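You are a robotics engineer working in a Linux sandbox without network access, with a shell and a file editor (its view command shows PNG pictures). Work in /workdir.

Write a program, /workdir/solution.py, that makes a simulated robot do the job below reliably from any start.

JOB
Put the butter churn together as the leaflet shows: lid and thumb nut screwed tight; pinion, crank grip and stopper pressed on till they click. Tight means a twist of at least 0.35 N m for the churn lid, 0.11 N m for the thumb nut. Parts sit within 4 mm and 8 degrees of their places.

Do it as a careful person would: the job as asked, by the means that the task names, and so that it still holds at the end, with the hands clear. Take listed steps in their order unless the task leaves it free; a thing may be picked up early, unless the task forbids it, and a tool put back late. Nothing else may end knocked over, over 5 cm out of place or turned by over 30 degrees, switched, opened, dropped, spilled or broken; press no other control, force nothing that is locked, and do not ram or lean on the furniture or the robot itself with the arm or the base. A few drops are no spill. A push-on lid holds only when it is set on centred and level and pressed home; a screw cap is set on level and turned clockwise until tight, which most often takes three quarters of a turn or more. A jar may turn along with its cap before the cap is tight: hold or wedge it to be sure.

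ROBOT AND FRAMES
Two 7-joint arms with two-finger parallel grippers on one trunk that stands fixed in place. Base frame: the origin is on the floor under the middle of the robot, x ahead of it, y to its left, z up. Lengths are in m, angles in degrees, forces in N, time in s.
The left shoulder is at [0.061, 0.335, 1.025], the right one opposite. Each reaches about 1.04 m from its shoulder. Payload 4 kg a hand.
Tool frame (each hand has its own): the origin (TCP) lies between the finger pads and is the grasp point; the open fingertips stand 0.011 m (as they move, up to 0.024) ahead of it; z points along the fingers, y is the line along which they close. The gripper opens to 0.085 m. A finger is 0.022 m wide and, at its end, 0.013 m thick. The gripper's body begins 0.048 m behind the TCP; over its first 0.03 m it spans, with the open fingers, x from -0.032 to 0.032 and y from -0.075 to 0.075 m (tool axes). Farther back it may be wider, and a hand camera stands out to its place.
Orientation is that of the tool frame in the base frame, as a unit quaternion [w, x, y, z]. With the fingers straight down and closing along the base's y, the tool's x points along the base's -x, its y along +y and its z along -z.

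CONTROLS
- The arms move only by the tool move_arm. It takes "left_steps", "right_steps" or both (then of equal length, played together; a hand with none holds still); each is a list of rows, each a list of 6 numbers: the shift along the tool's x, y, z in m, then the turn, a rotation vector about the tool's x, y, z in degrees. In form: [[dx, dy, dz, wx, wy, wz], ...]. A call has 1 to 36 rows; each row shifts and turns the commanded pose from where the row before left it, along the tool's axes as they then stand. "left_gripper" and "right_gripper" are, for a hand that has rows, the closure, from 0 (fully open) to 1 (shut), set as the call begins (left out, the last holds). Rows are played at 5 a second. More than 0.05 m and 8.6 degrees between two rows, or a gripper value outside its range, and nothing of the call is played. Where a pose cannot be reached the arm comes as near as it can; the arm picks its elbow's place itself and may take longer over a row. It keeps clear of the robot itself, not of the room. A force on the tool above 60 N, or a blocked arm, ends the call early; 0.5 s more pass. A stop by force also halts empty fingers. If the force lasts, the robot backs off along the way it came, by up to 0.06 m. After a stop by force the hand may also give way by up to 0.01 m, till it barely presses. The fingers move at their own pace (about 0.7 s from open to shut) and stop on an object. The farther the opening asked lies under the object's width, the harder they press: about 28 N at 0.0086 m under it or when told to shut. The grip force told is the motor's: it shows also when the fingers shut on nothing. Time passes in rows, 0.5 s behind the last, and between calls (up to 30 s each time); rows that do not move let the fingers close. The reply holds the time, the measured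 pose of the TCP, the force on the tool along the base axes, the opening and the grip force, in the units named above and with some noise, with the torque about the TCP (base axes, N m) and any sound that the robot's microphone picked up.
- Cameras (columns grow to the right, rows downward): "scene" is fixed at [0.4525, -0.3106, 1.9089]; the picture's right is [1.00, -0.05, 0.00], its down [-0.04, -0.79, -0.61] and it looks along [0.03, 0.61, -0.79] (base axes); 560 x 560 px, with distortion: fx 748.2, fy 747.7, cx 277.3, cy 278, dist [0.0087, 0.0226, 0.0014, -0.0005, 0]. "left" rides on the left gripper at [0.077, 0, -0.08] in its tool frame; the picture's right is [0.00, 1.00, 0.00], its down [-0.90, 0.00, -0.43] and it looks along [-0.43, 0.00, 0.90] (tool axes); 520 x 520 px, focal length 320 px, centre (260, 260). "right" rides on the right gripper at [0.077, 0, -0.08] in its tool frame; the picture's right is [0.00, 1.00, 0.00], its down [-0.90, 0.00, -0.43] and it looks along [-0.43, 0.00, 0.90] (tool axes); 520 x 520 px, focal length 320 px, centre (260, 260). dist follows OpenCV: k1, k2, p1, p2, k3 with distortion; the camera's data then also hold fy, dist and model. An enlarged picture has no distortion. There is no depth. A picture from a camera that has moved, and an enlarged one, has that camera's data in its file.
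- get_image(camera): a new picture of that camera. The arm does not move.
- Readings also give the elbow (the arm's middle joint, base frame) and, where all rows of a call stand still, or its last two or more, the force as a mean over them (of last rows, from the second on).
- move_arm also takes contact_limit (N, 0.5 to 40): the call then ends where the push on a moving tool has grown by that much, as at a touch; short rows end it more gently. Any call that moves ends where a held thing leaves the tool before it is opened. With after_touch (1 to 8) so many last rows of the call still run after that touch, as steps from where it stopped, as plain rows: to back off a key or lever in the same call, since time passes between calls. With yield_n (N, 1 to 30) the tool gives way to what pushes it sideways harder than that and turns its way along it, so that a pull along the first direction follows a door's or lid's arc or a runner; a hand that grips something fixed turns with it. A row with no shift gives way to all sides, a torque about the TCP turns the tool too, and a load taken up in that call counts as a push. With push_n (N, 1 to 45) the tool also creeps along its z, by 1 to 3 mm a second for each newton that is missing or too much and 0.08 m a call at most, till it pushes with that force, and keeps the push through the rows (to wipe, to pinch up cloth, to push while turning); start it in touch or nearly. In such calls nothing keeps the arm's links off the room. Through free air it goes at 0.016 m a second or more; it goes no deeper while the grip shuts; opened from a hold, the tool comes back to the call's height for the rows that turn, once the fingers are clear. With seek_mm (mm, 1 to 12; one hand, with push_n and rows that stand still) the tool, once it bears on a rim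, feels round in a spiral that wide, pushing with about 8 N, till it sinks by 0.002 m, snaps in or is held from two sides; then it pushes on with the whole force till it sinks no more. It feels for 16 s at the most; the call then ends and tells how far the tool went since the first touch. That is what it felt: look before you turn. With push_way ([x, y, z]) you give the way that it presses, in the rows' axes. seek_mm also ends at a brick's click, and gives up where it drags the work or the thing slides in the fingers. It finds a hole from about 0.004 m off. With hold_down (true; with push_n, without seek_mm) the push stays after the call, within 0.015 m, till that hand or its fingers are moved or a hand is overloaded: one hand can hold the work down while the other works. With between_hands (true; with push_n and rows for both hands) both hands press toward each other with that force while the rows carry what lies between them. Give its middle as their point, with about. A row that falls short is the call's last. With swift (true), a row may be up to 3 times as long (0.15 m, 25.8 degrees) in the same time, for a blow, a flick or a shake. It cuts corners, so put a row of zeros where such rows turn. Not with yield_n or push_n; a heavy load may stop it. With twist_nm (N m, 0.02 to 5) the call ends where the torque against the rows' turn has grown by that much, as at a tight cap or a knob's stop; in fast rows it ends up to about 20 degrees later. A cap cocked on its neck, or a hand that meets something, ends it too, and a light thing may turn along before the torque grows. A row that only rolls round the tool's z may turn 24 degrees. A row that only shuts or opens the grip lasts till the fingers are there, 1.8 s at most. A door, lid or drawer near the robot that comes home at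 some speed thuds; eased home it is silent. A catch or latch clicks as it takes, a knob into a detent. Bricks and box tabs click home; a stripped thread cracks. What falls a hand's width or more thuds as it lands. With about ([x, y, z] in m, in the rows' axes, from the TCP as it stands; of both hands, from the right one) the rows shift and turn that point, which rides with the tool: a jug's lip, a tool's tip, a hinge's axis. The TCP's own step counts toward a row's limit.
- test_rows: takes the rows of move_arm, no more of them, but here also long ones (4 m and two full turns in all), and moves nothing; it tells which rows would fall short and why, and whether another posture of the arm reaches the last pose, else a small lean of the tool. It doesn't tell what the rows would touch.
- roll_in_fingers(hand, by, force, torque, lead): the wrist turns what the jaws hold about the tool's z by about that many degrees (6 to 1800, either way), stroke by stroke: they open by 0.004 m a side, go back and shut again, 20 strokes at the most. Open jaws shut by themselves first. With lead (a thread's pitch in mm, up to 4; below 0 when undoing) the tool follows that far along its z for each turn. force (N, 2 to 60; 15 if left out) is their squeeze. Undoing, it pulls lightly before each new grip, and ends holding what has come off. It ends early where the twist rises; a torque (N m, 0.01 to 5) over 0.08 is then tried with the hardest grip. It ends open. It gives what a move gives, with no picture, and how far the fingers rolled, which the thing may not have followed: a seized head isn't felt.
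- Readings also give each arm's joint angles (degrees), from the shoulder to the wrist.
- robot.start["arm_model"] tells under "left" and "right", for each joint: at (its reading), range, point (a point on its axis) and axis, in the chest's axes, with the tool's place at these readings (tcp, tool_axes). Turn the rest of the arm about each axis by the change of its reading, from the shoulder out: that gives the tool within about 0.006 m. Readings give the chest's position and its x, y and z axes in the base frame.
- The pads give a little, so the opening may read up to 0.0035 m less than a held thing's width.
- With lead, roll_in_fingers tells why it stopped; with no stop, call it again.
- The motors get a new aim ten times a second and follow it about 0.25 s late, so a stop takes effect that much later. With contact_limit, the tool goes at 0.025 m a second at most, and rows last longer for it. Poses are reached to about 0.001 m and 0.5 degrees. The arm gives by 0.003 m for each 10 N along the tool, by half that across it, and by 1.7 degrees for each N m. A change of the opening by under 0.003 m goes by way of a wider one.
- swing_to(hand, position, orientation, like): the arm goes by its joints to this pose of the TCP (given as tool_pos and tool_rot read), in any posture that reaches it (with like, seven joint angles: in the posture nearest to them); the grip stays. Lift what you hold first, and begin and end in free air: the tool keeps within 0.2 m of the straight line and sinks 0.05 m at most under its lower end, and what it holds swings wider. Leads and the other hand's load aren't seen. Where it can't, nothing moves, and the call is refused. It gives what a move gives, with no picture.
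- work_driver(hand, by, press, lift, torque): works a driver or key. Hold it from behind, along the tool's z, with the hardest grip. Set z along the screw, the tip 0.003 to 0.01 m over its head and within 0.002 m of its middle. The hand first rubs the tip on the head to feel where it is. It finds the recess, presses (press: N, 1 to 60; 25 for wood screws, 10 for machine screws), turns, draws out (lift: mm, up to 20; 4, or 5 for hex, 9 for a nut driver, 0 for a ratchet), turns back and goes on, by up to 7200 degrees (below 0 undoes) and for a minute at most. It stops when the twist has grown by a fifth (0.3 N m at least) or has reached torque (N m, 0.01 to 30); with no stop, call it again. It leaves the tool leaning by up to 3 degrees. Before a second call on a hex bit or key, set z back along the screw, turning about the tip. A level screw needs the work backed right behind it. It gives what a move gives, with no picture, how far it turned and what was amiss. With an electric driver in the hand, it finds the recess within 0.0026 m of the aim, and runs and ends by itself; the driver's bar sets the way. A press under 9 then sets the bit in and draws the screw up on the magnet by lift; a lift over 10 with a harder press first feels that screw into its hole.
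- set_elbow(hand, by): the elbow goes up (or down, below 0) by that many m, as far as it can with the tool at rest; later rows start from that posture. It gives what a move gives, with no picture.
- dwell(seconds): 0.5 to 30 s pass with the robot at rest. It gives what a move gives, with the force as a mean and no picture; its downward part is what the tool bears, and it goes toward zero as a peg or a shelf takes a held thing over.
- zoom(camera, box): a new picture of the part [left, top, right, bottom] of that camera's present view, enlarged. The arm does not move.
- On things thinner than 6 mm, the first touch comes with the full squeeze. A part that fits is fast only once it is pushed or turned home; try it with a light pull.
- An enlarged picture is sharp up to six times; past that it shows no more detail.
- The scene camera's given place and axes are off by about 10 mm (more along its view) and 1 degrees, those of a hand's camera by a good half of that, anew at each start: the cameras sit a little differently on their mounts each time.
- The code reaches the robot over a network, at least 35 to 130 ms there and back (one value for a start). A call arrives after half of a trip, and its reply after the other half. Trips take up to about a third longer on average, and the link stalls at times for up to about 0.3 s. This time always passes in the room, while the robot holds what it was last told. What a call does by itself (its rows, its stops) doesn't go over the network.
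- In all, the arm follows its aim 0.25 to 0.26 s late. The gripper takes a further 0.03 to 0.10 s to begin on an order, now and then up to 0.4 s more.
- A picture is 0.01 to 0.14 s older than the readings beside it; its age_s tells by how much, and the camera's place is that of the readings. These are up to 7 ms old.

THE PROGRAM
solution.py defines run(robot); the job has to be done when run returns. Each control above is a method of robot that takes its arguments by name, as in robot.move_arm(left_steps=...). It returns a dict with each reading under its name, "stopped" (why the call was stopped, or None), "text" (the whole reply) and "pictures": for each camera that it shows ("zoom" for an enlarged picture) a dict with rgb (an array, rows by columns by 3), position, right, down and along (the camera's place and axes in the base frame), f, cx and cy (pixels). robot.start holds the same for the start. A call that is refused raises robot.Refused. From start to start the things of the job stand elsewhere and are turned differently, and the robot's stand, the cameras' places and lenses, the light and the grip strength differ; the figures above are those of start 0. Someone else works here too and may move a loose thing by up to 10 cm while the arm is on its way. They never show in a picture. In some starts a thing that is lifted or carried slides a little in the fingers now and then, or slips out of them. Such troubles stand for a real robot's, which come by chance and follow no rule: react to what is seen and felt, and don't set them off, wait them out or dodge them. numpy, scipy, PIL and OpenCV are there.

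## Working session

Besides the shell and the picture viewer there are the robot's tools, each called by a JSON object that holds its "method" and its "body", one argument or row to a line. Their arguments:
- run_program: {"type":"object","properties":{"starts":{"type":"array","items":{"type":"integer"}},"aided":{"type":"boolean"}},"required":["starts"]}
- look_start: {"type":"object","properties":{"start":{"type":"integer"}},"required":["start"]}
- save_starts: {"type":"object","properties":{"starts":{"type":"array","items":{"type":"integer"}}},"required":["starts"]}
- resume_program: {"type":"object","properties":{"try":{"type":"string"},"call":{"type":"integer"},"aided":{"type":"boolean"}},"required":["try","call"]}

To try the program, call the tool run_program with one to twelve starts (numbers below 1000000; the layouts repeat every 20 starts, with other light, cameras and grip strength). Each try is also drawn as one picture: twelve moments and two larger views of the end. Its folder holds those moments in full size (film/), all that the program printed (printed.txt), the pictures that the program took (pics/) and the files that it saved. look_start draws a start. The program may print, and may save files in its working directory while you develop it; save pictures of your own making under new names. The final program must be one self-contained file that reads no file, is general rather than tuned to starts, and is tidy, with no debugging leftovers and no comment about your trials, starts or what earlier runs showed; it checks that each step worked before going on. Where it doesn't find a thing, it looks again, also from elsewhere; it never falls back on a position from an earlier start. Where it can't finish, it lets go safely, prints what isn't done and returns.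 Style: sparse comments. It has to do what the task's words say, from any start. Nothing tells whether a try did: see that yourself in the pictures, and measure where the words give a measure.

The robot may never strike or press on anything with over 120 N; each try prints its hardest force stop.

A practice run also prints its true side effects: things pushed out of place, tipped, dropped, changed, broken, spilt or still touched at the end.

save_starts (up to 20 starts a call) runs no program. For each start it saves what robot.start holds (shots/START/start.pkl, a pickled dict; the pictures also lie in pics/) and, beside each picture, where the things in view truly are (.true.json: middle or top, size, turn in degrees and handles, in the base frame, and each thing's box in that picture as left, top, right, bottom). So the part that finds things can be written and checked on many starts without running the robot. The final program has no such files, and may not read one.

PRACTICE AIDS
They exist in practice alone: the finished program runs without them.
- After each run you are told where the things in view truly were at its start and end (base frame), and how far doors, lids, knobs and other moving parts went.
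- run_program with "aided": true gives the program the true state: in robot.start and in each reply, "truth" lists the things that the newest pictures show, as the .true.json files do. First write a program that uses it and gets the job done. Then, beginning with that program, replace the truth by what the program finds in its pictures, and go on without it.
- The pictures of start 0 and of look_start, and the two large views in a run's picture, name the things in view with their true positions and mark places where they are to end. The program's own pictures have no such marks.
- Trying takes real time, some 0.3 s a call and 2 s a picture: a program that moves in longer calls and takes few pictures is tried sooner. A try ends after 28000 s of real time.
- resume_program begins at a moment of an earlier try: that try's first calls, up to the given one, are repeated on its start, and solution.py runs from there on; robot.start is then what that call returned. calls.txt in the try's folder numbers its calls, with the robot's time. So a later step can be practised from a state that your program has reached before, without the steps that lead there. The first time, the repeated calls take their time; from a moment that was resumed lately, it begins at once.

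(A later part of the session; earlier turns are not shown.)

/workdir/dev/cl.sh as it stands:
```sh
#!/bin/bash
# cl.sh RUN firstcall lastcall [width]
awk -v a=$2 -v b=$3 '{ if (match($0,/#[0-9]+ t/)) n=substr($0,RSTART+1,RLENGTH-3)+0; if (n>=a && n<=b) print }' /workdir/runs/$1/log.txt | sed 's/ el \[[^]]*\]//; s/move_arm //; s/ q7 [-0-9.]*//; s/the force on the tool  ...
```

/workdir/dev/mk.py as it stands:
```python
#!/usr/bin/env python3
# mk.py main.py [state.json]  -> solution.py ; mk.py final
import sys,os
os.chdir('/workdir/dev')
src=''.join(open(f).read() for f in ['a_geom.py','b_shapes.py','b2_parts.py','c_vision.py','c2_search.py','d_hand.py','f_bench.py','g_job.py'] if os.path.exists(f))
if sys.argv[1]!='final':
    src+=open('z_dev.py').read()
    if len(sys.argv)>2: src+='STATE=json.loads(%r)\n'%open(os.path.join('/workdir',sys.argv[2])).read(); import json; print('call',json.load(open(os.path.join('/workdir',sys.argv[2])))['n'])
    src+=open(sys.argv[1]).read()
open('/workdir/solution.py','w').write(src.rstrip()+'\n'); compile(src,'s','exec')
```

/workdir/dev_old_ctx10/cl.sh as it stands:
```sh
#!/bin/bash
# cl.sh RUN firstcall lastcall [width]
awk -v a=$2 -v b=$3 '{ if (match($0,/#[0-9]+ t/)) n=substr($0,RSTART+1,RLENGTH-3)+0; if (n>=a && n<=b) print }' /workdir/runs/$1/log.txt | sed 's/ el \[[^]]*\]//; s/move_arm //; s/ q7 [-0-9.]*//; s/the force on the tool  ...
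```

```bash
cd /workdir; bash dev/cl.sh 064_start1052 427 466 200 | grep -v "locate" | cut -c1-200 | head -80; echo; bash dev/cl.sh 064_start1052 510 530 200 | cut -c1-200 | head -50
```

```text
 #427 t890.6 {6} (581.5,429.7,1035.3 yaw -28.2 tilt 1.1) F [0.0, 1.6, 0.7] Tz -0.02 w 0.0384
 TRUTH churn jar [0.48, 0.505, 0.802] -34.0 tilt 0 [0.74, 0.865]
 TRUTH churn crank [0.556, 0.45, 0.934] -38.0 tilt 2 [0.916, 0.951]
 TRUTH crank grip [0.58, 0.432, 0.951] 61.0 tilt 2 [0.928, 0.973]
> pick stopper
 #429 t895.2 {18, gripper: 0.494} (368.1,610.6,834.9 yaw 0.3 tilt 0.3) F [0.5, 0.4, 0.3] Tz -0.02 w 0.0432
 TRUTH stopper [0.435, 0.511, 0.751] -27.0 tilt 90 [0.738, 0.764]
! pick Trouble('it is not where it was')
> find stopper
 > search stopper
  #431 t897.0 {5} (368.9,610.5,914.6 yaw 0.3 tilt 0.0) F [0.3, -0.3, 0.6] Tz -0.01 w 0.0432
  #432 t899.4 {9, gripper: 0.0} (387.7,617.0,1050.0 yaw 21.5 tilt 0.3) F [-0.1, 0.4, -0.1] Tz 0.01 w 0.0854
  scan stopper:0.72@436,511,t90#434
  AT stopper (442.1,523.2,748.8 yaw -118.4 tilt 89.9) mid [0.4358 0.5107 0.7488]
  TRUTH stopper [0.435, 0.511, 0.751] -27.0 tilt 90 [0.738, 0.764]
 < search [] 
> pick stopper
 #441 t909.6 {36, gripper: 0.494} (400.7,437.4,858.3 yaw -116.9 tilt 33.1) F [-0.4, -0.3, 0.5] Tz 0.0 w 0.0435
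 #442 t911.2 {5, gripper: 0.494} (412.7,464.4,813.0 yaw -116.9 tilt 40.0) F [-0.3, -0.3, -1.1] Tz 0.02 w 0.0435
 AT stopper (442.0,523.7,748.8 yaw -118.7 tilt 89.6) mid [0.4357 0.5112 0.7488]
 TRUTH stopper [0.435, 0.511, 0.751] -27.0 tilt 90 [0.738, 0.764]
 #444 t913.4 {3, cl: 6} (413.2,467.8,807.9 yaw -116.9 tilt 40.0) F [0.0, 0.3, 0.0] Tz 0.02 w 0.0435 stopped in row 2 : TOUCH
 #445 t914.6 {13, cl: 6} (415.2,470.4,803.6 yaw -117.0 tilt 40.2) F [-0.2, 0.5, 1.0] Tz 0.0 w 0.0435 stopped in row 3 : TOUCH
! pick Trouble('the fingers met something')
> pick stopper
 #446 t916.3 {4} (402.9,437.2,849.1 yaw -116.9 tilt 40.0) F [0.1, -0.7, 0.6] Tz 0.0 w 0.0435
 #447 t917.9 {5, gripper: 0.494} (412.4,464.2,811.6 yaw -116.4 tilt 40.1) F [-0.4, -0.1, 0.6] Tz 0.02 w 0.0435
 AT stopper (441.8,523.2,748.8 yaw -121.5 tilt 89.6) mid [0.4355 0.5107 0.7488]
 TRUTH stopper [0.435, 0.511, 0.751] -27.0 tilt 90 [0.738, 0.764]
 #449 t920.3 {3, cl: 6} (416.0,475.1,797.1 yaw -116.4 tilt 40.1) F [-2.6, -1.9, 1.9] Tz -0.06 w 0.0432
 #450 t922.8 {11, cl: 6} (427.0,495.3,770.6 yaw -116.3 tilt 40.1) F [-2.5, 0.3, 1.5] Tz 0.04 w 0.0442 stopped in row 10 : TOUCH
! pick Trouble('the fingers met something')
> pick stopper
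 #451 t925.2 {7} (399.2,436.4,848.7 yaw -116.8 tilt 40.0) F [-0.1, -0.5, 0.8] Tz -0.02 w 0.0438
 #452 t926.9 {6, gripper: 0.494} (412.2,463.1,812.1 yaw -116.8 tilt 40.1) F [0.0, 0.7, 0.5] Tz 0.03 w 0.0438
 AT stopper (441.9,523.5,748.8 yaw -123.3 tilt 89.6) mid [0.4356 0.511  0.7488]
 TRUTH stopper [0.435, 0.511, 0.751] -27.0 tilt 90 [0.738, 0.764]
 #454 t929.3 {3, cl: 6} (418.1,475.3,797.0 yaw -116.8 tilt 40.1) F [0.1, -0.1, -0.7] Tz 0.01 w 0.0438
 #455 t931.5 {11, cl: 6} (425.2,490.2,776.6 yaw -116.8 tilt 40.0) F [-0.4, 0.1, 0.5] Tz -0.04 w 0.0434 stopped in row 8 : TOUCH
! pick Trouble('the fingers met something')
> pick stopper
 #456 t933.6 {6} (403.1,437.0,848.6 yaw -116.7 tilt 40.0) F [-0.3, 0.6, -0.5] Tz 0.0 w 0.0437
 #457 t935.1 {5, gripper: 0.494} (411.6,464.3,812.2 yaw -116.8 tilt 40.1) F [0.3, -0.3, 0.0] Tz 0.01 w 0.0437
 AT stopper (442.0,523.5,748.8 yaw -128.2 tilt 89.6) mid [0.4357 0.511  0.7489]
 TRUTH stopper [0.435, 0.511, 0.751] -27.0 tilt 90 [0.738, 0.764]
 #459 t937.4 {3, cl: 6} (418.3,475.7,796.9 yaw -116.8 tilt 40.1) F [-0.4, 0.2, 0.7] Tz 0.02 w 0.0437
 #460 t940.0 {10, cl: 6} (429.4,496.8,766.4 yaw -116.8 tilt 40.0) F [-2.5, -2.0, 1.6] Tz -0.1 w 0.0437
 #461 t941.2 {1, gripper: 1.0} (430.5,497.8,766.4 yaw -117.1 tilt 39.7) F [0.5, -0.3, 0.7] Tz -0.01 w 0.0208
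 #462 t942.8 {5} (430.1,498.1,795.9 yaw -117.0 tilt 39.6) F [1.1, 0.1, -0.2] Tz 0.01 w 0.0208
 grip stopper s=0.72 skew 50.3 (-9.8,0.1,-30.9 yaw -0.2 tilt 50.3) False
#464 t948.1 {23} (469.6,717.4,817.9 yaw -117.0 tilt 39.6) F [0.2, 0.3, -0.2] Tz 0.0 w 0.0208
STRESS drop stopper on block
#465 t949.1 {1, gripper: 0.461} (469.7,717.2,818.9 yaw -117.1 tilt 39.7) F [-1.0, -0.2, 0.1] Tz 0.0 w 0.0457
#466 t950.7 {5} (469.7,717.2,818.9 yaw -117.0 tilt 39.6) F [0.1, 0.5, 0.2] Tz -0.07 w 0.0457
> find stopper
 > search stopper

 #510 t1018.1 {3, cl: 6} (601.9,287.0,814.7 yaw -50.2 tilt 0.1) F [-0.2, -0.2, -0.2] Tz -0.02 w 0.0437
 #511 t1020.6 {10, cl: 6} (601.8,287.6,775.2 yaw -49.7 tilt 0.1) F [0.2, -0.4, -0.3] Tz -0.03 w 0.0437
 #512 t1021.8 {1, gripper: 1.0} (601.9,287.6,775.4 yaw -49.7 tilt 0.1) F [-0.2, -1.0, -0.4] Tz 0.0 w 0.021
 #513 t1023.4 {5} (601.5,287.4,805.7 yaw -49.7 tilt 0.1) F [-0.6, -0.5, 0.8] Tz 0.01 w 0.021
 grip stopper s=0.84 skew 0.1 (0.3,0.4,-36.2 yaw 49.5 tilt 0.1) True
> set_on stopper
 #515 t1027.5 {16} (542.9,462.6,1034.0 yaw -35.7 tilt 0.1) F [0.1, -1.1, 0.2] Tz -0.03 w 0.021
 locate lid Fit(504.4,485.5,852.2 yaw -41.1 tilt 0.0) s=0.19
 > find_lid
  #517 t1030.7 {11} (522.5,490.8,1059.2 yaw -0.8 tilt 0.4) F [-0.7, 0.4, -0.2] Tz -0.01 w 0.021
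  locate tip Fit(521.6,504.1,852.2 yaw -45.9 tilt 0.0) s=0.56
! set_on Trouble('the churn is not where it was')
> set_on stopper
 #519 t1037.1 {13} (555.8,468.4,1033.4 yaw -45.3 tilt 0.2) F [0.2, 0.1, 0.4] Tz 0.03 w 0.021
 locate lid Fit(521.8,504.2,852.2 yaw -45.3 tilt 0.0) s=0.64
 grip stopper s=0.78 skew 0.5 (0.5,0.3,-36.3 yaw 49.5 tilt 0.5) True
 #522 t1039.8 {8} (497.8,527.7,951.8 yaw -44.8 tilt 0.6) F [-0.1, 0.1, -0.1] Tz 0.04 w 0.021
 grip stopper s=0.77 skew 0.5 (0.1,0.2,-35.7 yaw 49.5 tilt 0.5) True
 #524 t1042.9 {8, cl: 6} (498.5,527.7,924.5 yaw -44.8 tilt 0.8) F [0.6, -0.4, -0.2] Tz 0.02 w 0.021
 > slide_on (498.6,527.6,870.9 yaw 4.7 tilt 0.0) (498.6,527.6,880.9 yaw 4.7 tilt 0.0)
  #525 t1045.1 {8, cl: 6} (498.8,527.0,906.8 yaw -44.8 tilt 0.5) F [0.5, -0.4, 4.4] Tz -0.03 w 0.021 heard: snap
 < slide_on True 
> fasten stopper
 #526 t1046.7 {5, push_n: 1.0} (498.8,527.0,906.8 yaw -44.8 tilt 0.5) F [0.5, 0.7, 0.4] Tz -0.02 w 0.021
 #527 t1047.6 {1, gripper: 0.612} (498.8,527.0,906.7 yaw -44.8 tilt 0.5) F [-0.6, 0.6, 0.0] Tz 0.02 w 0.0336
 #528 t1049.4 {6} (498.7,527.1,968.1 yaw -44.8 tilt 0.5) F [0.7, -0.2, -0.1] Tz -0.02 w 0.0336
 locate stopper Fit(497.7,528.5,873.7 yaw 4.7 tilt 0.1) s=0.89
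 TRUTH churn jar [0.503, 0.522, 0.802] -43.0 tilt 0 [0.74, 0.865]
 TRUTH stopper [0.499, 0.528, 0.885] -148.0 tilt 0 [0.871, 0.899]
> withdraw
 #530 t1052.8 {13} (329.7,419.7,1100.5 yaw 0.0 tilt 0.4) F [0.0, 0.2, 0.1] Tz -0.02 w 0.0336
EVENTS [bush>pinion@114] bush@116:L stress [pinion>gear@158] pinion@160:L stress [gear>stopper@248] gear@250:L stress [crank>nut@291] crank@293:L stress [nut>grip@337] nut@339:L stress grip@389:T it i
RES 279 MB 226 s
```

```bash
cd /workdir; bash dev/cl.sh 064_start1031 184 226 200 | grep -v "locate" | cut -c1-200 | head -70
```

```text
#184 t319.6 {5} (471.9,588.0,813.8 yaw -42.2 tilt 0.1) F [-0.3, 0.2, 0.5] Tz -0.01 w 0.0393
> find crank
 > search crank
  #185 t320.8 {3} (470.9,588.3,825.6 yaw -42.2 tilt 0.1) F [-0.6, -0.2, 0.4] Tz 0.03 w 0.0393
  #186 t324.0 {13, gripper: 0.0} (495.6,585.9,1048.6 yaw 11.1 tilt 0.2) F [0.4, 0.6, 0.2] Tz -0.01 w 0.0853
  #187 t325.0 {2} (495.6,585.9,1048.6 yaw 11.1 tilt 0.2) F [0.2, -0.6, 0.0] Tz 0.01 w 0.0853
  scan crank:0.59@495,604,t90#189 crank:0.58@495,604,t90#190
  AT crank (465.7,620.5,749.9 yaw -57.3 tilt 90.2) mid [0.4954 0.6039 0.7498]
  TRUTH churn crank [0.495, 0.603, 0.751] -57.0 tilt 90 [0.739, 0.762]
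 < search [] 
> pick crank
 #193 t344.8 {34, gripper: 0.647} (479.4,559.6,811.9 yaw -147.4 tilt 40.0) F [-0.8, 0.1, 0.3] Tz 0.03 w 0.0298
 AT crank (465.5,620.1,750.7 yaw -57.4 tilt 90.2) mid [0.4952 0.6035 0.7505]
 TRUTH churn crank [0.495, 0.603, 0.751] -57.0 tilt 90 [0.739, 0.762]
 #195 t349.5 {3, cl: 6} (489.6,564.2,796.2 yaw -147.4 tilt 40.0) F [-0.9, -1.2, 1.6] Tz -0.03 w 0.0298
 #196 t351.4 {10, cl: 6} (503.4,573.1,782.8 yaw -147.6 tilt 40.2) F [0.3, 0.3, 2.9] Tz 0.01 w 0.0298 stopped in row 6 : TOUCH
! pick Trouble('the fingers met something')
> pick crank
 #197 t353.1 {5} (468.5,549.2,834.7 yaw -147.4 tilt 40.0) F [0.3, -0.5, -0.2] Tz 0.01 w 0.0298
 #198 t354.1 {2} (468.7,549.4,834.7 yaw -147.4 tilt 40.0) F [0.2, 0.1, 0.0] Tz 0.0 w 0.0298
 #199 t355.5 {4, gripper: 0.647} (478.6,557.9,811.5 yaw -146.9 tilt 40.0) F [0.3, 1.1, -0.6] Tz 0.0 w 0.0298
 AT crank (465.4,620.0,750.7 yaw -57.4 tilt 90.4) mid [0.495  0.6033 0.7505]
 TRUTH churn crank [0.495, 0.603, 0.751] -58.0 tilt 90 [0.739, 0.762]
 #201 t359.9 {3, cl: 6} (490.3,563.8,796.1 yaw -147.3 tilt 40.1) F [0.0, -0.3, 0.5] Tz 0.0 w 0.0298
 #202 t361.8 {10, cl: 6} (504.0,573.4,782.1 yaw -147.3 tilt 40.5) F [0.1, 0.2, -0.8] Tz 0.01 w 0.0298 stopped in row 6 : TOUCH
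! pick Trouble('the fingers met something')
> pick crank
 #203 t363.5 {5} (470.5,550.0,836.4 yaw -147.3 tilt 40.6) F [0.3, 0.5, -0.2] Tz -0.04 w 0.0298
 #204 t365.1 {5, gripper: 0.647} (478.7,558.2,813.0 yaw -147.7 tilt 39.8) F [0.0, -0.1, 0.1] Tz 0.01 w 0.0298
 AT crank (463.9,618.8,750.6 yaw -57.7 tilt 90.5) mid [0.4934 0.602  0.7505]
 TRUTH churn crank [0.493, 0.602, 0.751] -58.0 tilt 90 [0.739, 0.762]
 #206 t370.4 {3, cl: 6} (488.5,562.9,797.5 yaw -147.7 tilt 39.8) F [0.1, -0.3, 0.4] Tz 0.0 w 0.0298
 #207 t372.5 {11, cl: 6} (504.9,573.1,781.8 yaw -147.7 tilt 40.4) F [1.0, -0.1, -0.1] Tz 0.0 w 0.0298 stopped in row 8 : TOUCH
! pick Trouble('the fingers met something')
> pick crank
 #208 t374.2 {5} (470.9,550.4,836.3 yaw -147.7 tilt 40.4) F [0.1, -0.8, -0.5] Tz -0.01 w 0.0298
 #209 t375.8 {5, gripper: 0.647} (481.4,558.6,814.9 yaw -147.5 tilt 36.2) F [-0.2, -0.5, 0.3] Tz -0.05 w 0.0298
 AT crank (462.7,617.9,750.7 yaw -58.5 tilt 89.4) mid [0.492  0.6007 0.7501]
 TRUTH churn crank [0.492, 0.601, 0.751] -59.0 tilt 90 [0.739, 0.762]
 #211 t380.2 {3, cl: 6} (488.7,563.3,799.6 yaw -148.5 tilt 36.1) F [0.0, 0.6, 0.9] Tz 0.01 w 0.0298
 #212 t383.0 {11, cl: 6} (508.9,575.8,766.9 yaw -148.5 tilt 36.1) F [0.8, 0.0, 1.6] Tz 0.02 w 0.0298
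 #213 t384.2 {1, gripper: 1.0} (508.7,575.7,766.9 yaw -148.5 tilt 36.1) F [0.2, 0.3, 1.1] Tz 0.01 w 0.0079
 #214 t385.8 {5} (508.5,575.8,797.3 yaw -148.5 tilt 36.1) F [0.2, -0.7, -1.0] Tz -0.03 w 0.0079
 grip crank s=0.14 skew 125.5 (23.5,-60.0,-3.0 yaw 89.2 tilt 125.5) False
> put_down
 #216 t397.7 {36} (527.4,347.2,809.1 yaw -45.0 tilt 35.5) F [0.0, -0.1, -0.6] Tz 0.0 w 0.0079
 #217 t400.5 {11, cl: 3} (527.7,347.5,766.7 yaw -45.0 tilt 35.5) F [0.6, 0.3, 1.5] Tz 0.02 w 0.0079
 #218 t401.5 {1, gripper: 0.672} (527.6,347.5,766.4 yaw -45.0 tilt 35.5) F [0.2, 1.2, 0.2] Tz -0.01 w 0.0275
> pick crank
 #219 t403.1 {5} (555.2,321.3,821.5 yaw -45.0 tilt 35.5) F [-0.3, -0.4, 1.0] Tz 0.0 w 0.0275
 #220 t407.1 {17, gripper: 0.647} (487.9,386.1,816.3 yaw -44.9 tilt 35.9) F [-0.5, 0.0, -0.2] Tz -0.01 w 0.0305
 AT crank (500.4,289.8,750.6 yaw 44.8 tilt 90.7) mid [0.5104 0.3223 0.7505]
 TRUTH churn crank [0.511, 0.322, 0.751] 45.0 tilt 90 [0.739, 0.762]
 #222 t413.1 {3, cl: 6} (501.1,373.5,799.6 yaw -44.9 tilt 35.9) F [-1.1, -0.2, 0.5] Tz 0.0 w 0.0305
 #223 t415.7 {10, cl: 6} (518.0,357.6,767.6 yaw -45.2 tilt 36.1) F [-0.5, 0.4, -0.1] Tz -0.04 w 0.0305
 #224 t416.9 {1, gripper: 1.0} (517.9,357.5,767.5 yaw -45.2 tilt 36.1) F [0.5, -0.9, -0.6] Tz -0.01 w 0.0082
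 #225 t418.5 {5} (517.4,357.6,797.7 yaw -45.3 tilt 36.1) F [0.3, 0.4, 0.2] Tz 0.02 w 0.0082
 grip crank s=0.68 skew 54.3 (19.4,-60.2,-34.7 yaw 89.9 tilt 54.3) False
> put_down
```

```bash
cd /workdir; rm -rf runs/064_*/pics; python3 dev/mk.py final; cp solution.py dev/final_065.py; awk 'length>120' solution.py; wc solution.py; python3 -m pyflakes solution.py 2>&1 | head; cat dev/a_geom.py dev/b_shapes.py dev/c_vision.py; sed -n 1,85p dev/c2_search.py
```

```text
 1767  9976 82963 solution.py
python3.13: No module named pyflakes
"""Puts the butter churn together with the left hand, in the leaflet's order."""
from copy import copy
from contextlib import suppress
from functools import lru_cache

import cv2
import numpy as np
from scipy.optimize import least_squares
from scipy.spatial.transform import Rotation

MM = 0.001
UP = np.array([0.0, 0.0, 1.0])


# ---------------------------------------------------------------- geometry

def turn(axis, degrees):
    return Rotation.from_rotvec(np.asarray(axis, float) * degrees, degrees=True).as_matrix()


def spin(degrees):
    return turn(UP, degrees)


def wrap(angle, period=360.0):
    return (angle + period / 2) % period - period / 2


def unit(v):
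    return v / np.linalg.norm(v, axis=-1, keepdims=True)


def bearing(v):
    return float(np.degrees(np.arctan2(v[1], v[0])))


def angle_between(a, b):
    return float(np.degrees(np.arccos(np.clip(unit(a) @ unit(b), -1, 1))))


def hinge_between(a, b):
    """The axis about which direction `a` turns toward `b`."""
    across = np.cross(a, b)
    return unit(across) if np.linalg.norm(across) > 1e-6 else np.array([1.0, 0, 0])


class Pose:
    def __init__(self, p=(0, 0, 0), R=None):
        self.p = np.array(p, float)
        self.R = np.eye(3) if R is None else np.array(R, float)

    def __matmul__(self, other):
        return Pose(self.p + self.R @ other.p, self.R @ other.R)

    def __call__(self, points):
        return np.asarray(points) @ self.R.T + self.p

    def inv(self):
        return Pose(-self.R.T @ self.p, self.R.T)

    def shifted(self, d):
        return Pose(self.p + d, self.R)

    def raised(self, dz):
        return self.shifted(UP * dz)

    def at_height(self, z):
        return self.raised(z - self.p[2])

    def turned(self, R, pivot):
        return Pose(pivot + R @ (self.p - pivot), R @ self.R)

    @property
    def axis(self):
        return self.R[:, 2]

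    @property
    def yaw(self):
        return bearing(self.R[:, 0])

    @property
    def tilt(self):
        return angle_between(self.axis, UP)


def small_move(v):
    return Pose(v[:3], Rotation.from_rotvec(v[3:]).as_matrix())


# ------------------------------------------------------------------ shapes

def line_samples(a, b, gap):
    n = max(1, int(np.linalg.norm(b - a) / gap + 0.5))
    s = (np.arange(n)[:, None] + 0.5) / n
    return a + s * (b - a), np.tile(unit(b - a), (n, 1))


class Lathe:
    """A turned solid. Outline and bore are (radius, height) lists in mm, from the bottom up."""

    def __init__(self, outline, bore=(), at=(0, 0, 0), R=None, clear=False, smooth=False):
        self.outline = np.array(outline, float) * MM
        self.bore = np.array(bore, float).reshape(-1, 2) * MM
        self.pose = Pose(np.array(at) * MM, R)
        self.clear, self.smooth = clear, smooth

    def contains(self, P):
        r, z = np.hypot(P[..., 0], P[..., 1]), P[..., 2]
        hit = r < np.interp(z, self.outline[:, 1], self.outline[:, 0], 0, 0)
        if len(self.bore):
            hit &= r >= np.interp(z, self.bore[:, 1], self.bore[:, 0], 0, 0)
        return hit

    def rings(self, gap, profile):
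        for r, z in profile:
            a = np.linspace(0, 2 * np.pi, max(10, int(2 * np.pi * r / gap)), endpoint=False)
            c, s = np.cos(a), np.sin(a)
            yield np.column_stack([r * c, r * s, z + 0 * a]), np.column_stack([-s, c, 0 * a])

    def skin(self, gap):
        return np.vstack([p for p, _ in self.rings(gap, self.outline)])

    def rims(self, gap):
        return () if self.smooth else self.rings(gap, np.vstack([self.outline, self.bore]))

    def flanks(self, eye, gap):
        away = max(np.hypot(eye[0], eye[1]), 1e-6)
        for (r0, z0), (r1, z1) in zip(self.outline, self.outline[1:]):
            if z1 - z0 < 1e-4:
                continue
            cos = (r0 + (r1 - r0) / (z1 - z0) * (eye[2] - z0)) / away
            for side in (-1, 1) if abs(cos) < 1 else ():
                a = np.arctan2(eye[1], eye[0]) + side * np.arccos(cos)
                d = np.array([np.cos(a), np.sin(a), 0])
                yield line_samples(r0 * d + z0 * UP, r1 * d + z1 * UP, gap)


class Prism:
    """A star-shaped polygon in mm, drawn up between two heights."""

    def __init__(self, corners, z0, z1, at=(0, 0, 0), R=None, bore=0, upright_edges=True):
        self.corners = np.column_stack([np.array(corners, float) * MM, np.zeros(len(corners))])
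        self.z, self.bore = (z0 * MM, z1 * MM), bore * MM
        self.pose = Pose(np.array(at) * MM, R)
        self.clear, self.upright_edges = False, upright_edges
        rim = np.vstack([np.linspace(a, b, 30, endpoint=False) for a, b in self.sides()])
        angles = np.arctan2(rim[:, 1], rim[:, 0])
        self.radius = np.interp(np.linspace(-np.pi, np.pi, 1441), angles,
                                np.hypot(rim[:, 0], rim[:, 1]), period=2 * np.pi)

    def sides(self):
        return zip(self.corners, np.roll(self.corners, -1, axis=0))

    def contains(self, P):
        hit = (P[..., 2] > self.z[0]) & (P[..., 2] < self.z[1])
        x, y = P[hit][:, 0], P[hit][:, 1]
        r = np.hypot(x, y)
        hit[hit] = (r < self.radius[(np.arctan2(y, x) * 720 / np.pi + 720.5).astype(int)]) & (r >= self.bore)
        return hit

    def skin(self, gap):
        return np.vstack([self.corners + z * UP for z in self.z])

    def flanks(self, eye, gap):
        return ()

    def rims(self, gap):
        for a, b in self.sides():
            for z in self.z:
                yield line_samples(a + z * UP, b + z * UP, gap)
            if self.upright_edges:
                yield line_samples(a + self.z[0] * UP, a + self.z[1] * UP, 2 * gap)


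def box(length, width, z0, z1, at=(0, 0, 0), R=None):
    x, y = length / 2, width / 2
    return Prism([(x, y), (-x, y), (-x, -y), (x, -y)], z0, z1, at, R)


def glass_tube(radius, *path):
    """Straight pieces between (x, z) points."""
    return [Lathe([(radius, 0), (radius, np.hypot(x1 - x0, z1 - z0))], at=(x0, 0, z0), clear=True, smooth=True,
                  R=turn((0, 1, 0), bearing((z1 - z0, x1 - x0)))) for (x0, z0), (x1, z1) in zip(path, path[1:])]


def cog(count, root, tip, foot, crest, z0, z1, bore=0):
    """A toothed disc; foot and crest are a tooth's widths as shares of the pitch."""
    tooth = ((-foot, root), (-crest, tip), (crest, tip), (foot, root))
    polar = [(2 * np.pi * (k + share / 2) / count, r) for k in range(count) for share, r in tooth]
    return [Prism([(r * np.cos(a), r * np.sin(a)) for a, r in polar], z0, z1, bore=bore, upright_edges=False),
            Lathe([(tip - 0.1, z0), (tip - 0.1, z1)], clear=True, smooth=True)]


class Shape:
    """Solids that make up one thing; it looks the same after a turn by `period` degrees (0: round)."""

    def __init__(self, solids, period=0, middle=None):
        self.solids, self.period = solids, period
        self.skins = [s.pose(s.skin(3 * MM)) for s in solids]
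        self.skin = np.vstack(self.skins)
        self.middle = (self.skin.min(0) + self.skin.max(0)) / 2 if middle is None else np.multiply(middle, MM)
        self.reach = np.linalg.norm(self.skin - self.middle, axis=1).max()
        self.height = self.skin[:, 2].max()

    def contains(self, P):
        hit = np.zeros(P.shape[:-1], bool)
        near = np.einsum("...i,...i", P - self.middle, P - self.middle) < self.reach ** 2
        Q = P[near]
        hit[near] = np.any([s.contains(s.pose.inv()(Q)) for s in self.solids if not s.clear], axis=0)
        return hit

    def hides(self, P, eye, start=0.7 * MM):
        length = min(np.linalg.norm(P - self.middle, axis=1).max() + self.reach, 0.25)
        steps = start + length * np.linspace(0, 1, 60) ** 1.7
        return self.contains(P[:, None] + unit(eye - P)[:, None] * steps[:, None]).any(axis=1)

    @lru_cache(maxsize=64)
    def rims(self, gap):
        found = [(s.pose(p), t @ s.pose.R.T) for s in self.solids for p, t in s.rims(gap)]
        return tuple(np.vstack(part) for part in zip(*found))

    @lru_cache(maxsize=8)
    def edges_from(self, eye, gap):
        found = [(s.pose(p), t @ s.pose.R.T) for s in self.solids for p, t in s.flanks(s.pose.inv()(eye), gap)]
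        P, T = (np.vstack(part) for part in zip(self.rims(gap), *found))
        shown = ~self.hides(P + unit(eye - P) * 0.3 * MM + 0.1 * MM * unit(P - self.middle), eye)
        return P[shown], T[shown]

    def edges(self, eye, gap):
        """Points and directions of the edges that show from `eye`, in the shape's own frame."""
        return self.edges_from(tuple(np.round(eye / 0.004) * 0.004), gap)


# ------------------------------------------------------------------ vision

CAMERA = Pose((0.077, 0, -0.08), turn((0, 1, 0), -25.47) @ spin(90))
EDGE_CONTRAST = 0.015
ENOUGH_POINTS = 64  # a fit of fewer edge points scores less


class View:
    """A hand camera's picture, taken with the TCP at `tcp`; its pose is corrected by the mounting error `mount`."""

    def __init__(self, picture, tcp, mount):
        axes = Rotation.from_matrix(np.column_stack([picture[k] for k in ("right", "down", "along")])).as_matrix()
        self.tool = Pose(tcp, axes @ CAMERA.R.T)
        self.told = self.tool @ CAMERA
        self.pose = self.told @ mount
        self.f, self.centre = picture["f"], np.array([picture["cx"], picture["cy"]]) - 0.5
        self.tone = np.log(cv2.GaussianBlur(np.asarray(picture["rgb"], np.float32), (0, 0), 0.9) + 25)
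        self.size = np.array(self.tone.shape[1::-1])
        self.screens, self.shade = [], []

    def gradients(self):
        return [cv2.Sobel(self.tone, cv2.CV_32F, *d) / 8 for d in ((1, 0), (0, 1))]

    def project(self, X):
        C = (np.asarray(X) - self.pose.p) @ self.pose.R
        return self.centre + self.f * C[..., :2] / np.maximum(C[..., 2:], 1e-3)

    def rays(self, U):
        U = (np.asarray(U, float) - self.centre) / self.f
        return np.concatenate([U, np.ones_like(U[..., :1])], axis=-1) @ self.pose.R.T

    def on_plane(self, U, z):
        d = self.rays(U)
        return self.pose.p + d * (z - self.pose.p[2]) / d[..., 2:]

    def scale(self, X):
        return self.f / ((X - self.pose.p) @ self.pose.axis)

    def sample(self, image, U):
        flat = np.asarray(U, np.float32).reshape(-1, U.shape[-2], 2)
        out = cv2.remap(image, flat, None, cv2.INTER_LINEAR, borderMode=cv2.BORDER_REPLICATE)
        return out.reshape(U.shape[:-1] + image.shape[2:])

    def silhouette(self, things):
        mask = np.zeros(self.tone.shape[:2], np.uint8)
        for shape, pose in things:
            for skin in shape.skins:
                X = pose(skin)
                X = X[(X - self.pose.p) @ self.pose.axis > 0.004]
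                if len(X):
                    cv2.fillConvexPoly(mask, cv2.convexHull(self.project(X).round().astype(np.int32)), 1)
        return mask

    def screen(self, things):
        """Note what may hide other things: first the fingers."""
        self.screens = things
        self.shade = [self.silhouette([thing]) > 0 for thing in things]

    def sees(self, X, margin=3):
        U = self.project(X)
        seen = ((U > margin) & (U < self.size - 1 - margin)).all(axis=1)
        u, v = np.clip(U, 0, self.size - 1).astype(int).T
        for (shape, pose), shade in zip(self.screens, self.shade):
            doubt, back = seen & shade[v, u], pose.inv()
            if doubt.any():
                seen[doubt] = ~shape.hides(back(X[doubt]), back(self.pose.p))
        return seen

    def outline(self, shape, pose, gap):
        """The shape's edges as they should show: points in its frame, pixels and pixel normals."""
        P, T = shape.edges(pose.inv()(self.pose.p), gap)
        X = pose(P)
        U = self.project(X)
        along = self.project(pose(P + 1e-4 * T)) - U
        keep = self.sees(X) & (np.linalg.norm(along, axis=1) > 2e-5 * self.scale(X))
        return P[keep], U[keep], unit(along[keep])[:, ::-1] * [1, -1]

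    def contrast(self, U, N, span):
        """Edge strength along each normal, at whole pixels from -span to span."""
        steps = np.arange(-span - 1, span + 2)[:, None]
        line = U[:, None] + N[:, None] * steps
        side = N[:, None, ::-1] * [1.5, -1.5]
        tone = sum(self.sample(self.tone, line + k * side) for k in (-1, 0, 1)) / 3
        change = (tone[:, 2:] - tone[:, :-2]) / 2
        grey = change.mean(axis=2, keepdims=True)
        return np.sqrt(grey[..., 0] ** 2 + 2 * ((change - grey) ** 2).sum(axis=2))

    @lru_cache(maxsize=4)
    def edge_field(self, pitch):
        """Edge directions as doubled angles, their length the edge's weight, spread over `pitch` pixels."""
        if pitch:
            return cv2.GaussianBlur(self.edge_field(0), (0, 0), 0.5 * pitch)
        dx, dy = (np.dstack([d.mean(axis=2), 1.4 * (d - d.mean(axis=2, keepdims=True))]) for d in self.gradients())
        xx, yy, xy = (dx * dx).sum(axis=2), (dy * dy).sum(axis=2), (dx * dy).sum(axis=2)
        return np.dstack([xx - yy, 2 * xy]) / (xx + yy + (1.5 * EDGE_CONTRAST) ** 2)[..., None]

    def match(self, U, N, width):
        """For each edge point the offset to the likeliest edge near it, and that edge's weight."""
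        span = int(2.5 * width) + 2
        g = self.contrast(U, N, span)
        offsets = np.arange(1 - span, span)
        peak = (g[:, 1:-1] >= g[:, :-2]) & (g[:, 1:-1] > g[:, 2:])
        strength = g[:, 1:-1] ** 2 / (g[:, 1:-1] ** 2 + EDGE_CONTRAST ** 2) * peak
        best = np.argmax(strength * g[:, 1:-1] ** 0.3 * np.exp(-0.5 * (offsets / width) ** 2), axis=1)
        i = np.arange(len(U))
        a, b, c = g[i, best], g[i, best + 1], g[i, best + 2]
        return offsets[best] + np.clip(0.5 * (c - a) / (2 * b - a - c + 1e-9), -0.5, 0.5), strength[i, best]


class Fit:
    def __init__(self, pose, score, matches=()):
        self.pose, self.score, self.matches = pose, score, matches


def best(fits):
    return max(fits, key=lambda fit: fit.score)


def edge_gap(shape):
    return max(1.2 * MM, shape.reach / 25)


def refine(views, shape, pose, freedom, axes=None, widths=(1.5, 0.8, 0.4, 0.3), hinge=None):
    """Pull the shape's edges onto the pictures' edges.

    `freedom` is how far it may be off along and about `axes` (mm, degrees); widths are in mm.
    """
    sigma = np.concatenate([np.multiply(freedom[:3], MM), np.radians(freedom[3:])])
    axes = np.eye(3) if axes is None else axes
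    total, score, matches = np.zeros(6), 0.0, []
    for width in widths:
        pivot = pose(shape.middle if hinge is None else hinge)
        rows, gaps, weights, spreads, matches = [], [], [], [], []
        for view in views:
            P, U, N = view.outline(shape, pose, edge_gap(shape))
            if len(P) < 12:
                continue
            X = pose(P)
            spread = max(width * MM * view.scale(pivot), 1.2)
            offset, weight = view.match(U, N, spread)
            pull = np.column_stack([((view.project(X + 1e-5 * a) - U) * N).sum(axis=1) / 1e-5 for a in np.eye(3)])
            rows.append(np.hstack([pull @ axes, np.cross(X - pivot, pull) @ axes]) * sigma)
            gaps.append(offset)
            weights.append(weight)
            spreads.append(np.full(len(P), spread))
            matches.append((view, P, U + N * offset[:, None], N, weight))
        if not rows:
            return Fit(pose, 0.0)
        J, gap, weight, spread = np.vstack(rows), *map(np.concatenate, (gaps, weights, spreads))
        step = np.zeros(6)
        for _ in range(6):
            w = weight / (1 + ((gap - J @ step) / (0.6 * spread)) ** 2) / (2 * spread) ** 2
            step = np.linalg.solve(J.T @ (J * w[:, None]) + np.eye(6), J.T @ (w * gap) - total)
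        total += step
        move = step * sigma
        pose = pose.turned(Rotation.from_rotvec(axes @ move[3:]).as_matrix(), pivot).shifted(axes @ move[:3])
        score = float(weight @ np.exp(-0.5 * ((gap - J @ step) / (0.8 * spread)) ** 2)) / max(len(gap), ENOUGH_POINTS)
    return Fit(pose, score, matches)


def slide(view, shape, pose, reach, axes=None, blur=0.5 * MM):
    """Try the shape's outline at every shift within `reach` along the first two `axes`."""
    axes = np.eye(3) if axes is None else axes
    P, _, N = view.outline(shape, pose, 1.6 * max(edge_gap(shape), 1.5 * blur))
    if len(P) < 12:
        return Fit(pose, 0.0)
    middle = pose(shape.middle)
    pitch = max(blur, 1 / view.scale(middle), reach / 25)
    ticks = np.arange(-int(reach / pitch), int(reach / pitch) + 1) * pitch
    shifts = np.dstack(np.meshgrid(ticks, ticks)).reshape(-1, 2) @ axes[:, :2].T
    x, y, z = np.float32(view.pose.inv()(pose(P)).T)[:, None] + np.float32(shifts @ view.pose.R).T[..., None]
    u, v = (w / z * np.float32(view.f) + np.float32(c) for w, c in zip((x, y), view.centre))
    field = cv2.remap(view.edge_field(max(1, round(pitch * view.scale(middle)))), u, v, cv2.INTER_LINEAR)
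    across = np.column_stack([N[:, 0] ** 2 - N[:, 1] ** 2, 2 * N[:, 0] * N[:, 1]])
    scores = np.einsum("ij,j", field.reshape(len(shifts), -1), np.float32(across).ravel())
    return Fit(pose.shifted(shifts[np.argmax(scores)]), float(scores.max()) / max(len(P), ENOUGH_POINTS / 2))


# ------------------------------------------------------------------ search

ON_TABLE, ROUGHLY = (3, 3, 0.05, 0, 0, 6), (4, 4, 2, 1, 1, 8)


def disc(radius):
    return cv2.getStructuringElement(cv2.MORPH_ELLIPSE, (2 * int(radius) + 1,) * 2)


def tint(tone):
    """Red against green, yellow against blue, and brightness."""
    return tone @ np.array([[1, 0.5, 1 / 3], [-1, 0.5, 1 / 3], [0, -1, 1 / 3]], np.float32)


def bare_table(view, slope, scale):
    """Masks of the large, plain, grey parts of a wide picture and of what the largest of them spans."""
    hue = tint(view.tone)[..., :2]
    plain = (slope < max(0.016, 3 * np.median(slope))) & (view.silhouette(view.screens[:1]) == 0)
    plain &= np.linalg.norm(hue - np.median(hue[plain & (view.tone.mean(axis=2) > 4.5)], axis=0), axis=2) < 0.1
    plain = cv2.morphologyEx(plain.astype(np.uint8), cv2.MORPH_OPEN, disc(0.005 * scale))
    _, labels, stats, _ = cv2.connectedComponentsWithStats(plain, connectivity=4)
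    areas = np.append(0, stats[1:, cv2.CC_STAT_AREA])
    hull = cv2.convexHull(cv2.findNonZero(np.uint8(labels == areas.argmax())))
    return areas[labels] > 0.008 * scale ** 2, cv2.fillConvexPoly(0 * plain, hull, 1) > 0


def cores(mask, spacing):
    """The middles and radii of a mask's round patches, largest first; in pixels."""
    depth = cv2.GaussianBlur(cv2.distanceTransform(np.uint8(mask), cv2.DIST_L2, 5), (0, 0), 1)
    peaks = np.argwhere((depth == cv2.dilate(depth, disc(spacing))) & (depth > 3))
    return sorted(((peak[::-1], depth[tuple(peak)]) for peak in peaks), key=lambda core: -core[1])


def blobs(view, table, known):
    """Places and radii of whatever stands on the bare table, or at its edge, and is not among the `known`."""
    scale = view.f / (view.pose.p[2] - table)
    slope = np.hypot(*view.gradients()).max(axis=2)
    bare, spanned = bare_table(view, slope, scale)
    taken = cv2.dilate(view.silhouette(known + view.screens[:1]), disc(0.004 * scale)) > 0
    ground, ring = np.float32(bare + 0.5 * taken), np.array([spin(a)[:2, 0] for a in range(0, 360, 10)])
    found = []
    for mask in (~bare & ~taken & spanned, ~bare & ~taken):
        for u, pixels in cores(mask, 0.008 * scale):
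            radius = pixels / view.scale(view.on_plane(u, table))
            point = view.on_plane(u, table + 0.55 * radius)
            sharp = view.sample(slope, u + ring[:, None] * np.arange(pixels + 1)[:, None]).max(axis=1)
            if (0.007 < radius < 0.09 and 0.25 < distance_out(point) < 0.96
                    and view.sample(ground, u + ring * (1.5 * pixels + 5)).mean() > 0.3
                    and np.percentile(sharp, 75) > 0.035
                    and all(max(np.linalg.norm(point - other), radius) > 1.2 * size for other, size in found)):
                found.append((point, radius))
    return found


def leanings(pose, *angles):
    return [pose] + [pose.turned(turn(spin(b)[:, 0], a), pose.p) for a in angles for b in range(0, 360, 30)]


def spins(shape, pose, swing, blur):
    """The pose turned about the upright through its middle, by up to `swing` degrees either way."""
    period = shape.period if abs(pose.axis[2]) > 0.99 else 360
    if period == 0:
        return [pose]
    step = min(max(np.degrees(3 * blur / shape.reach), 2), period / 4)
    count = int(min(swing, period / 2) / step)
    return [pose.turned(spin(k * step), pose(shape.middle)) for k in range(-count, count + 1)]


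def locate(view, shape, guesses, reach, freedom, swing=0):
    """The best fit within `reach` (m, sideways) and `swing` (degrees) of any of the guesses."""
    blur = np.clip(reach / 16, 0.5 * MM, max(MM, shape.reach / 30))
    starts = [slide(view, shape, pose, reach, blur=blur) for guess in guesses
              for pose in spins(shape, guess, swing, blur)]
    starts.sort(key=lambda start: -start.score)
    widths = np.array([1.5, 1, 0.7, 0.4, 0.3]) * np.linspace(max(1, 1.3 * blur / MM), 1, 5)
    return best(refine([view], shape, start.pose, freedom, widths=widths) for start in starts[:4])


def resting(name, R, point, floor):
    """The thing with its middle over `point`, turned by R and lying on `floor`; the dasher stands in its block."""
    shape = SHAPES[name]
    lift = BLOCK_FOOT * (name == "dasher") if R[2, 2] > 0.999 else -(shape.skin @ R[2]).min()
    return Pose((*(point - R @ shape.middle)[:2], floor + lift), R)
```

{"method": "run_program", "body": {
  "starts": [220,222,223,224,225,226,227]
}}

```text
start 220: the program ran to its end; ended at 629 s after 291 calls; force stops 0; side effects: none; picture: runs/065_start220/film.png
truly, at the start (base frame, m): churn jar middle [0.559, 0.545, 0.802], turned -41.0 degrees; churn dasher middle [0.431, 0.673, 0.829], turned 10.0 degrees; shaft bush middle [0.323, 0.51, 0.75], turned 50.0 degrees; drive gear middle [0.275, 0.688, 0.752], turned 51.0 degrees; churn crank middle [0.519, 0.332, 0.756], turned -53.0 degrees; churn lid middle [0.679, 0.374, 0.782], turned -22.0 degrees; pinion gear middle [0.406, 0.561, 0.75], turned 73.0 degrees; thumb nut middle [0.602, 0.255, 0.751], turned 55.0 degrees; crank grip middle [0.802, 0.265, 0.762], turned 57.0 degrees; stopper middle [0.377, 0.773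, 0.754], turned 35.0 degrees; dasher block middle [0.431, 0.673, 0.754], turned 10.0 degrees
truly, at the end (base frame, m): churn jar middle [0.557, 0.544, 0.802], turned -43.0 degrees; churn dasher middle [0.577, 0.526, 0.828], turned -12.0 degrees; shaft bush middle [0.577, 0.527, 0.883], turned 28.0 degrees; drive gear middle [0.604, 0.503, 0.906], turned 10.0 degrees; churn crank middle [0.627, 0.482, 0.934], turned -42.0 degrees; churn lid middle [0.577, 0.526, 0.896], turned -41.0 degrees; pinion gear middle [0.577, 0.526, 0.904], turned 60.0 degrees; thumb nut middle [0.604, 0.502, 0.942], turned -48.0 degrees; crank grip middle [0.65, 0.462, 0.951], turned 65.0 degrees; stopper middle [0.552, 0.549, 0.885], turned -16.0 degrees; dasher block middle [0.431, 0.673, 0.754], turned 10.0 degrees
The churn is put together.

start 222: the program ran to its end; ended at 695 s after 321 calls; force stops 0; side effects: none; picture: runs/065_start222/film.png
truly, at the start (base frame, m): churn jar middle [0.533, 0.497, 0.802], turned -62.0 degrees; churn dasher middle [0.475, 0.668, 0.829], turned 35.0 degrees; shaft bush middle [0.375, 0.423, 0.75], turned 69.0 degrees; drive gear middle [0.305, 0.639, 0.752], turned 49.0 degrees; churn crank middle [0.527, 0.314, 0.756], turned -18.0 degrees; churn lid middle [0.735, 0.368, 0.782], turned -18.0 degrees; pinion gear middle [0.352, 0.524, 0.75], turned 44.0 degrees; thumb nut middle [0.601, 0.357, 0.751], turned 57.0 degrees; crank grip middle [0.585, 0.256, 0.762], turned 69.0 degrees; stopper middle [0.275, 0.698, 0.754], turned 52.0 degrees; dasher block middle [0.475, 0.668, 0.754], turned 35.0 degrees; churn leaflet middle [0.826, 0.624, 0.873], turned -35.0 degrees
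truly, at the end (base frame, m): churn jar middle [0.531, 0.494, 0.802], turned -60.0 degrees; churn dasher middle [0.545, 0.471, 0.828], turned 10.0 degrees; shaft bush middle [0.545, 0.471, 0.883], turned 41.0 degrees; drive gear middle [0.563, 0.441, 0.906], turned 10.0 degrees; churn crank middle [0.58, 0.415, 0.934], turned -59.0 degrees; churn lid middle [0.545, 0.471, 0.896], turned -58.0 degrees; pinion gear middle [0.545, 0.471, 0.904], turned -2.0 degrees; thumb nut middle [0.564, 0.441, 0.942], turned -172.0 degrees; crank grip middle [0.596, 0.389, 0.951], turned 90.0 degrees; stopper middle [0.526, 0.5, 0.885], turned -25.0 degrees
The churn is put together.

start 223: the program ran to its end; ended at 606 s after 297 calls; force stops 0; side effects: none; picture: runs/065_start223/film.png
truly, at the start (base frame, m): churn jar middle [0.5, 0.498, 0.802], turned -43.0 degrees; churn dasher middle [0.504, 0.675, 0.829], turned 28.0 degrees; shaft bush middle [0.323, 0.487, 0.75], turned 31.0 degrees; drive gear middle [0.276, 0.625, 0.752], turned 40.0 degrees; churn crank middle [0.583, 0.3, 0.756], turned -61.0 degrees; churn lid middle [0.716, 0.381, 0.782], turned -35.0 degrees; pinion gear middle [0.402, 0.657, 0.75], turned 23.0 degrees; thumb nut middle [0.517, 0.287, 0.751], turned 30.0 degrees; crank grip middle [0.617, 0.214, 0.762], turned 52.0 degrees; stopper middle [0.472, 0.752, 0.754], turned 75.0 degrees; dasher block middle [0.504, 0.675, 0.754], turned 28.0 degrees
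truly, at the end (base frame, m): churn jar middle [0.508, 0.493, 0.802], turned -60.0 degrees; churn dasher middle [0.522, 0.469, 0.828], turned -10.0 degrees; shaft bush middle [0.522, 0.469, 0.883], turned -5.0 degrees; drive gear middle [0.539, 0.439, 0.906], turned -9.0 degrees; churn crank middle [0.553, 0.411, 0.934], turned -62.0 degrees; churn lid middle [0.522, 0.47, 0.896], turned -61.0 degrees; pinion gear middle [0.522, 0.469, 0.904], turned -35.0 degrees; thumb nut middle [0.539, 0.438, 0.942], turned -73.0 degrees; crank grip middle [0.568, 0.384, 0.951], turned 67.0 degrees; stopper middle [0.505, 0.5, 0.885], turned 4.0 degrees
The churn is put together.

start 224: the program ran to its end; ended at 627 s after 276 calls; force stops 0; side effects: none; picture: runs/065_start224/film.png
truly, at the start (base frame, m): churn jar middle [0.562, 0.542, 0.802], turned -17.0 degrees; churn dasher middle [0.425, 0.644, 0.829], turned 74.0 degrees; shaft bush middle [0.358, 0.429, 0.75], turned 74.0 degrees; drive gear middle [0.299, 0.68, 0.752], turned 55.0 degrees; churn crank middle [0.561, 0.274, 0.756], turned 3.0 degrees; churn lid middle [0.681, 0.406, 0.782], turned -34.0 degrees; pinion gear middle [0.429, 0.482, 0.75], turned 82.0 degrees; thumb nut middle [0.734, 0.306, 0.751], turned 8.0 degrees; crank grip middle [0.66, 0.157, 0.762], turned 79.0 degrees; stopper middle [0.327, 0.612, 0.754], turned 32.0 degrees; dasher block middle [0.425, 0.644, 0.754], turned 74.0 degrees
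truly, at the end (base frame, m): churn jar middle [0.564, 0.542, 0.802], turned -20.0 degrees; churn dasher middle [0.589, 0.533, 0.828], turned 52.0 degrees; shaft bush middle [0.589, 0.533, 0.883], turned 75.0 degrees; drive gear middle [0.623, 0.521, 0.906], turned 13.0 degrees; churn crank middle [0.652, 0.511, 0.934], turned -20.0 degrees; churn lid middle [0.589, 0.533, 0.896], turned -19.0 degrees; pinion gear middle [0.589, 0.533, 0.904], turned 99.0 degrees; thumb nut middle [0.623, 0.521, 0.942], turned -102.0 degrees; crank grip middle [0.681, 0.501, 0.951], turned 109.0 degrees; stopper middle [0.557, 0.544, 0.885], turned -7.0 degrees; dasher block middle [0.425, 0.644, 0.754], turned 74.0 degrees
The churn is put together.

start 225: the program ran to its end; ended at 578 s after 258 calls; force stops 0; side effects: none; picture: runs/065_start225/film.png
truly, at the start (base frame, m): churn jar middle [0.577, 0.522, 0.802], turned -26.0 degrees; churn dasher middle [0.409, 0.611, 0.829], turned 72.0 degrees; shaft bush middle [0.459, 0.426, 0.75], turned 28.0 degrees; drive gear middle [0.305, 0.648, 0.752], turned 33.0 degrees; churn crank middle [0.539, 0.301, 0.756], turned -50.0 degrees; churn lid middle [0.683, 0.368, 0.782], turned -27.0 degrees; pinion gear middle [0.349, 0.521, 0.75], turned 49.0 degrees; thumb nut middle [0.61, 0.241, 0.751], turned 29.0 degrees; crank grip middle [0.82, 0.335, 0.762], turned 49.0 degrees; stopper middle [0.328, 0.719, 0.754], turned 75.0 degrees; dasher block middle [0.409, 0.611, 0.754], turned 72.0 degrees
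truly, at the end (base frame, m): churn jar middle [0.577, 0.522, 0.802], turned -28.0 degrees; churn dasher middle [0.6, 0.51, 0.828], turned 53.0 degrees; shaft bush middle [0.6, 0.51, 0.883], turned 40.0 degrees; drive gear middle [0.632, 0.493, 0.906], turned -10.0 degrees; churn crank middle [0.659, 0.478, 0.934], turned -28.0 degrees; churn lid middle [0.6, 0.51, 0.896], turned -28.0 degrees; pinion gear middle [0.6, 0.51, 0.904], turned 15.0 degrees; thumb nut middle [0.632, 0.493, 0.942], turned -71.0 degrees; crank grip middle [0.686, 0.464, 0.951], turned 59.0 degrees; stopper middle [0.57, 0.526, 0.885], turned 28.0 degrees; dasher block middle [0.408, 0.611, 0.754], turned 72.0 degrees
The churn is put together.

start 226: the program ran to its end; ended at 614 s after 272 calls; force stops 0; side effects: none; picture: runs/065_start226/film.png
truly, at the start (base frame, m): churn jar middle [0.5, 0.509, 0.802], turned -45.0 degrees; churn dasher middle [0.527, 0.688, 0.829], turned 25.0 degrees; shaft bush middle [0.421, 0.4, 0.75], turned 36.0 degrees; drive gear middle [0.394, 0.639, 0.752], turned 78.0 degrees; churn crank middle [0.58, 0.294, 0.756], turned -39.0 degrees; churn lid middle [0.708, 0.418, 0.782], turned -22.0 degrees; pinion gear middle [0.326, 0.54, 0.75], turned 72.0 degrees; thumb nut middle [0.527, 0.251, 0.751], turned 47.0 degrees; crank grip middle [0.785, 0.32, 0.762], turned 28.0 degrees; stopper middle [0.337, 0.677, 0.754], turned 66.0 degrees
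truly, at the end (base frame, m): churn jar middle [0.505, 0.511, 0.802], turned -51.0 degrees; churn dasher middle [0.521, 0.49, 0.828], turned -2.0 degrees; shaft bush middle [0.522, 0.491, 0.883], turned 13.0 degrees; drive gear middle [0.543, 0.461, 0.906], turned 51.0 degrees; churn crank middle [0.562, 0.438, 0.934], turned -54.0 degrees; churn lid middle [0.522, 0.49, 0.896], turned -53.0 degrees; pinion gear middle [0.521, 0.49, 0.904], turned 19.0 degrees; thumb nut middle [0.543, 0.462, 0.942], turned -57.0 degrees; crank grip middle [0.58, 0.413, 0.951], turned 33.0 degrees; stopper middle [0.501, 0.518, 0.885], turned 2.0 degrees
The churn is put together.

start 227: the program ran to its end; ended at 629 s after 288 calls; force stops 0; side effects: none; picture: runs/065_start227/film.png
truly, at the start (base frame, m): churn jar middle [0.54, 0.548, 0.802], turned -22.0 degrees; churn dasher middle [0.459, 0.704, 0.829], turned 24.0 degrees; shaft bush middle [0.462, 0.422, 0.75], turned 14.0 degrees; drive gear middle [0.26, 0.608, 0.752], turned 49.0 degrees; churn crank middle [0.549, 0.286, 0.756], turned -43.0 degrees; churn lid middle [0.713, 0.402, 0.782], turned -20.0 degrees; pinion gear middle [0.298, 0.48, 0.75], turned 33.0 degrees; thumb nut middle [0.624, 0.327, 0.751], turned 79.0 degrees; crank grip middle [0.81, 0.301, 0.762], turned 76.0 degrees; stopper middle [0.358, 0.729, 0.754], turned 54.0 degrees; dasher block middle [0.459, 0.704, 0.754], turned 24.0 degrees
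truly, at the end (base frame, m): churn jar middle [0.54, 0.549, 0.802], turned -27.0 degrees; churn dasher middle [0.563, 0.537, 0.828], turned 2.0 degrees; shaft bush middle [0.564, 0.537, 0.883], turned 17.0 degrees; drive gear middle [0.595, 0.52, 0.906], turned 17.0 degrees; churn crank middle [0.622, 0.505, 0.934], turned -29.0 degrees; churn lid middle [0.564, 0.537, 0.896], turned -29.0 degrees; pinion gear middle [0.563, 0.537, 0.904], turned 6.0 degrees; thumb nut middle [0.595, 0.52, 0.942], turned -35.0 degrees; crank grip middle [0.648, 0.49, 0.951], turned 77.0 degrees; stopper middle [0.534, 0.554, 0.885], turned 16.0 degrees
The churn is put together.
```

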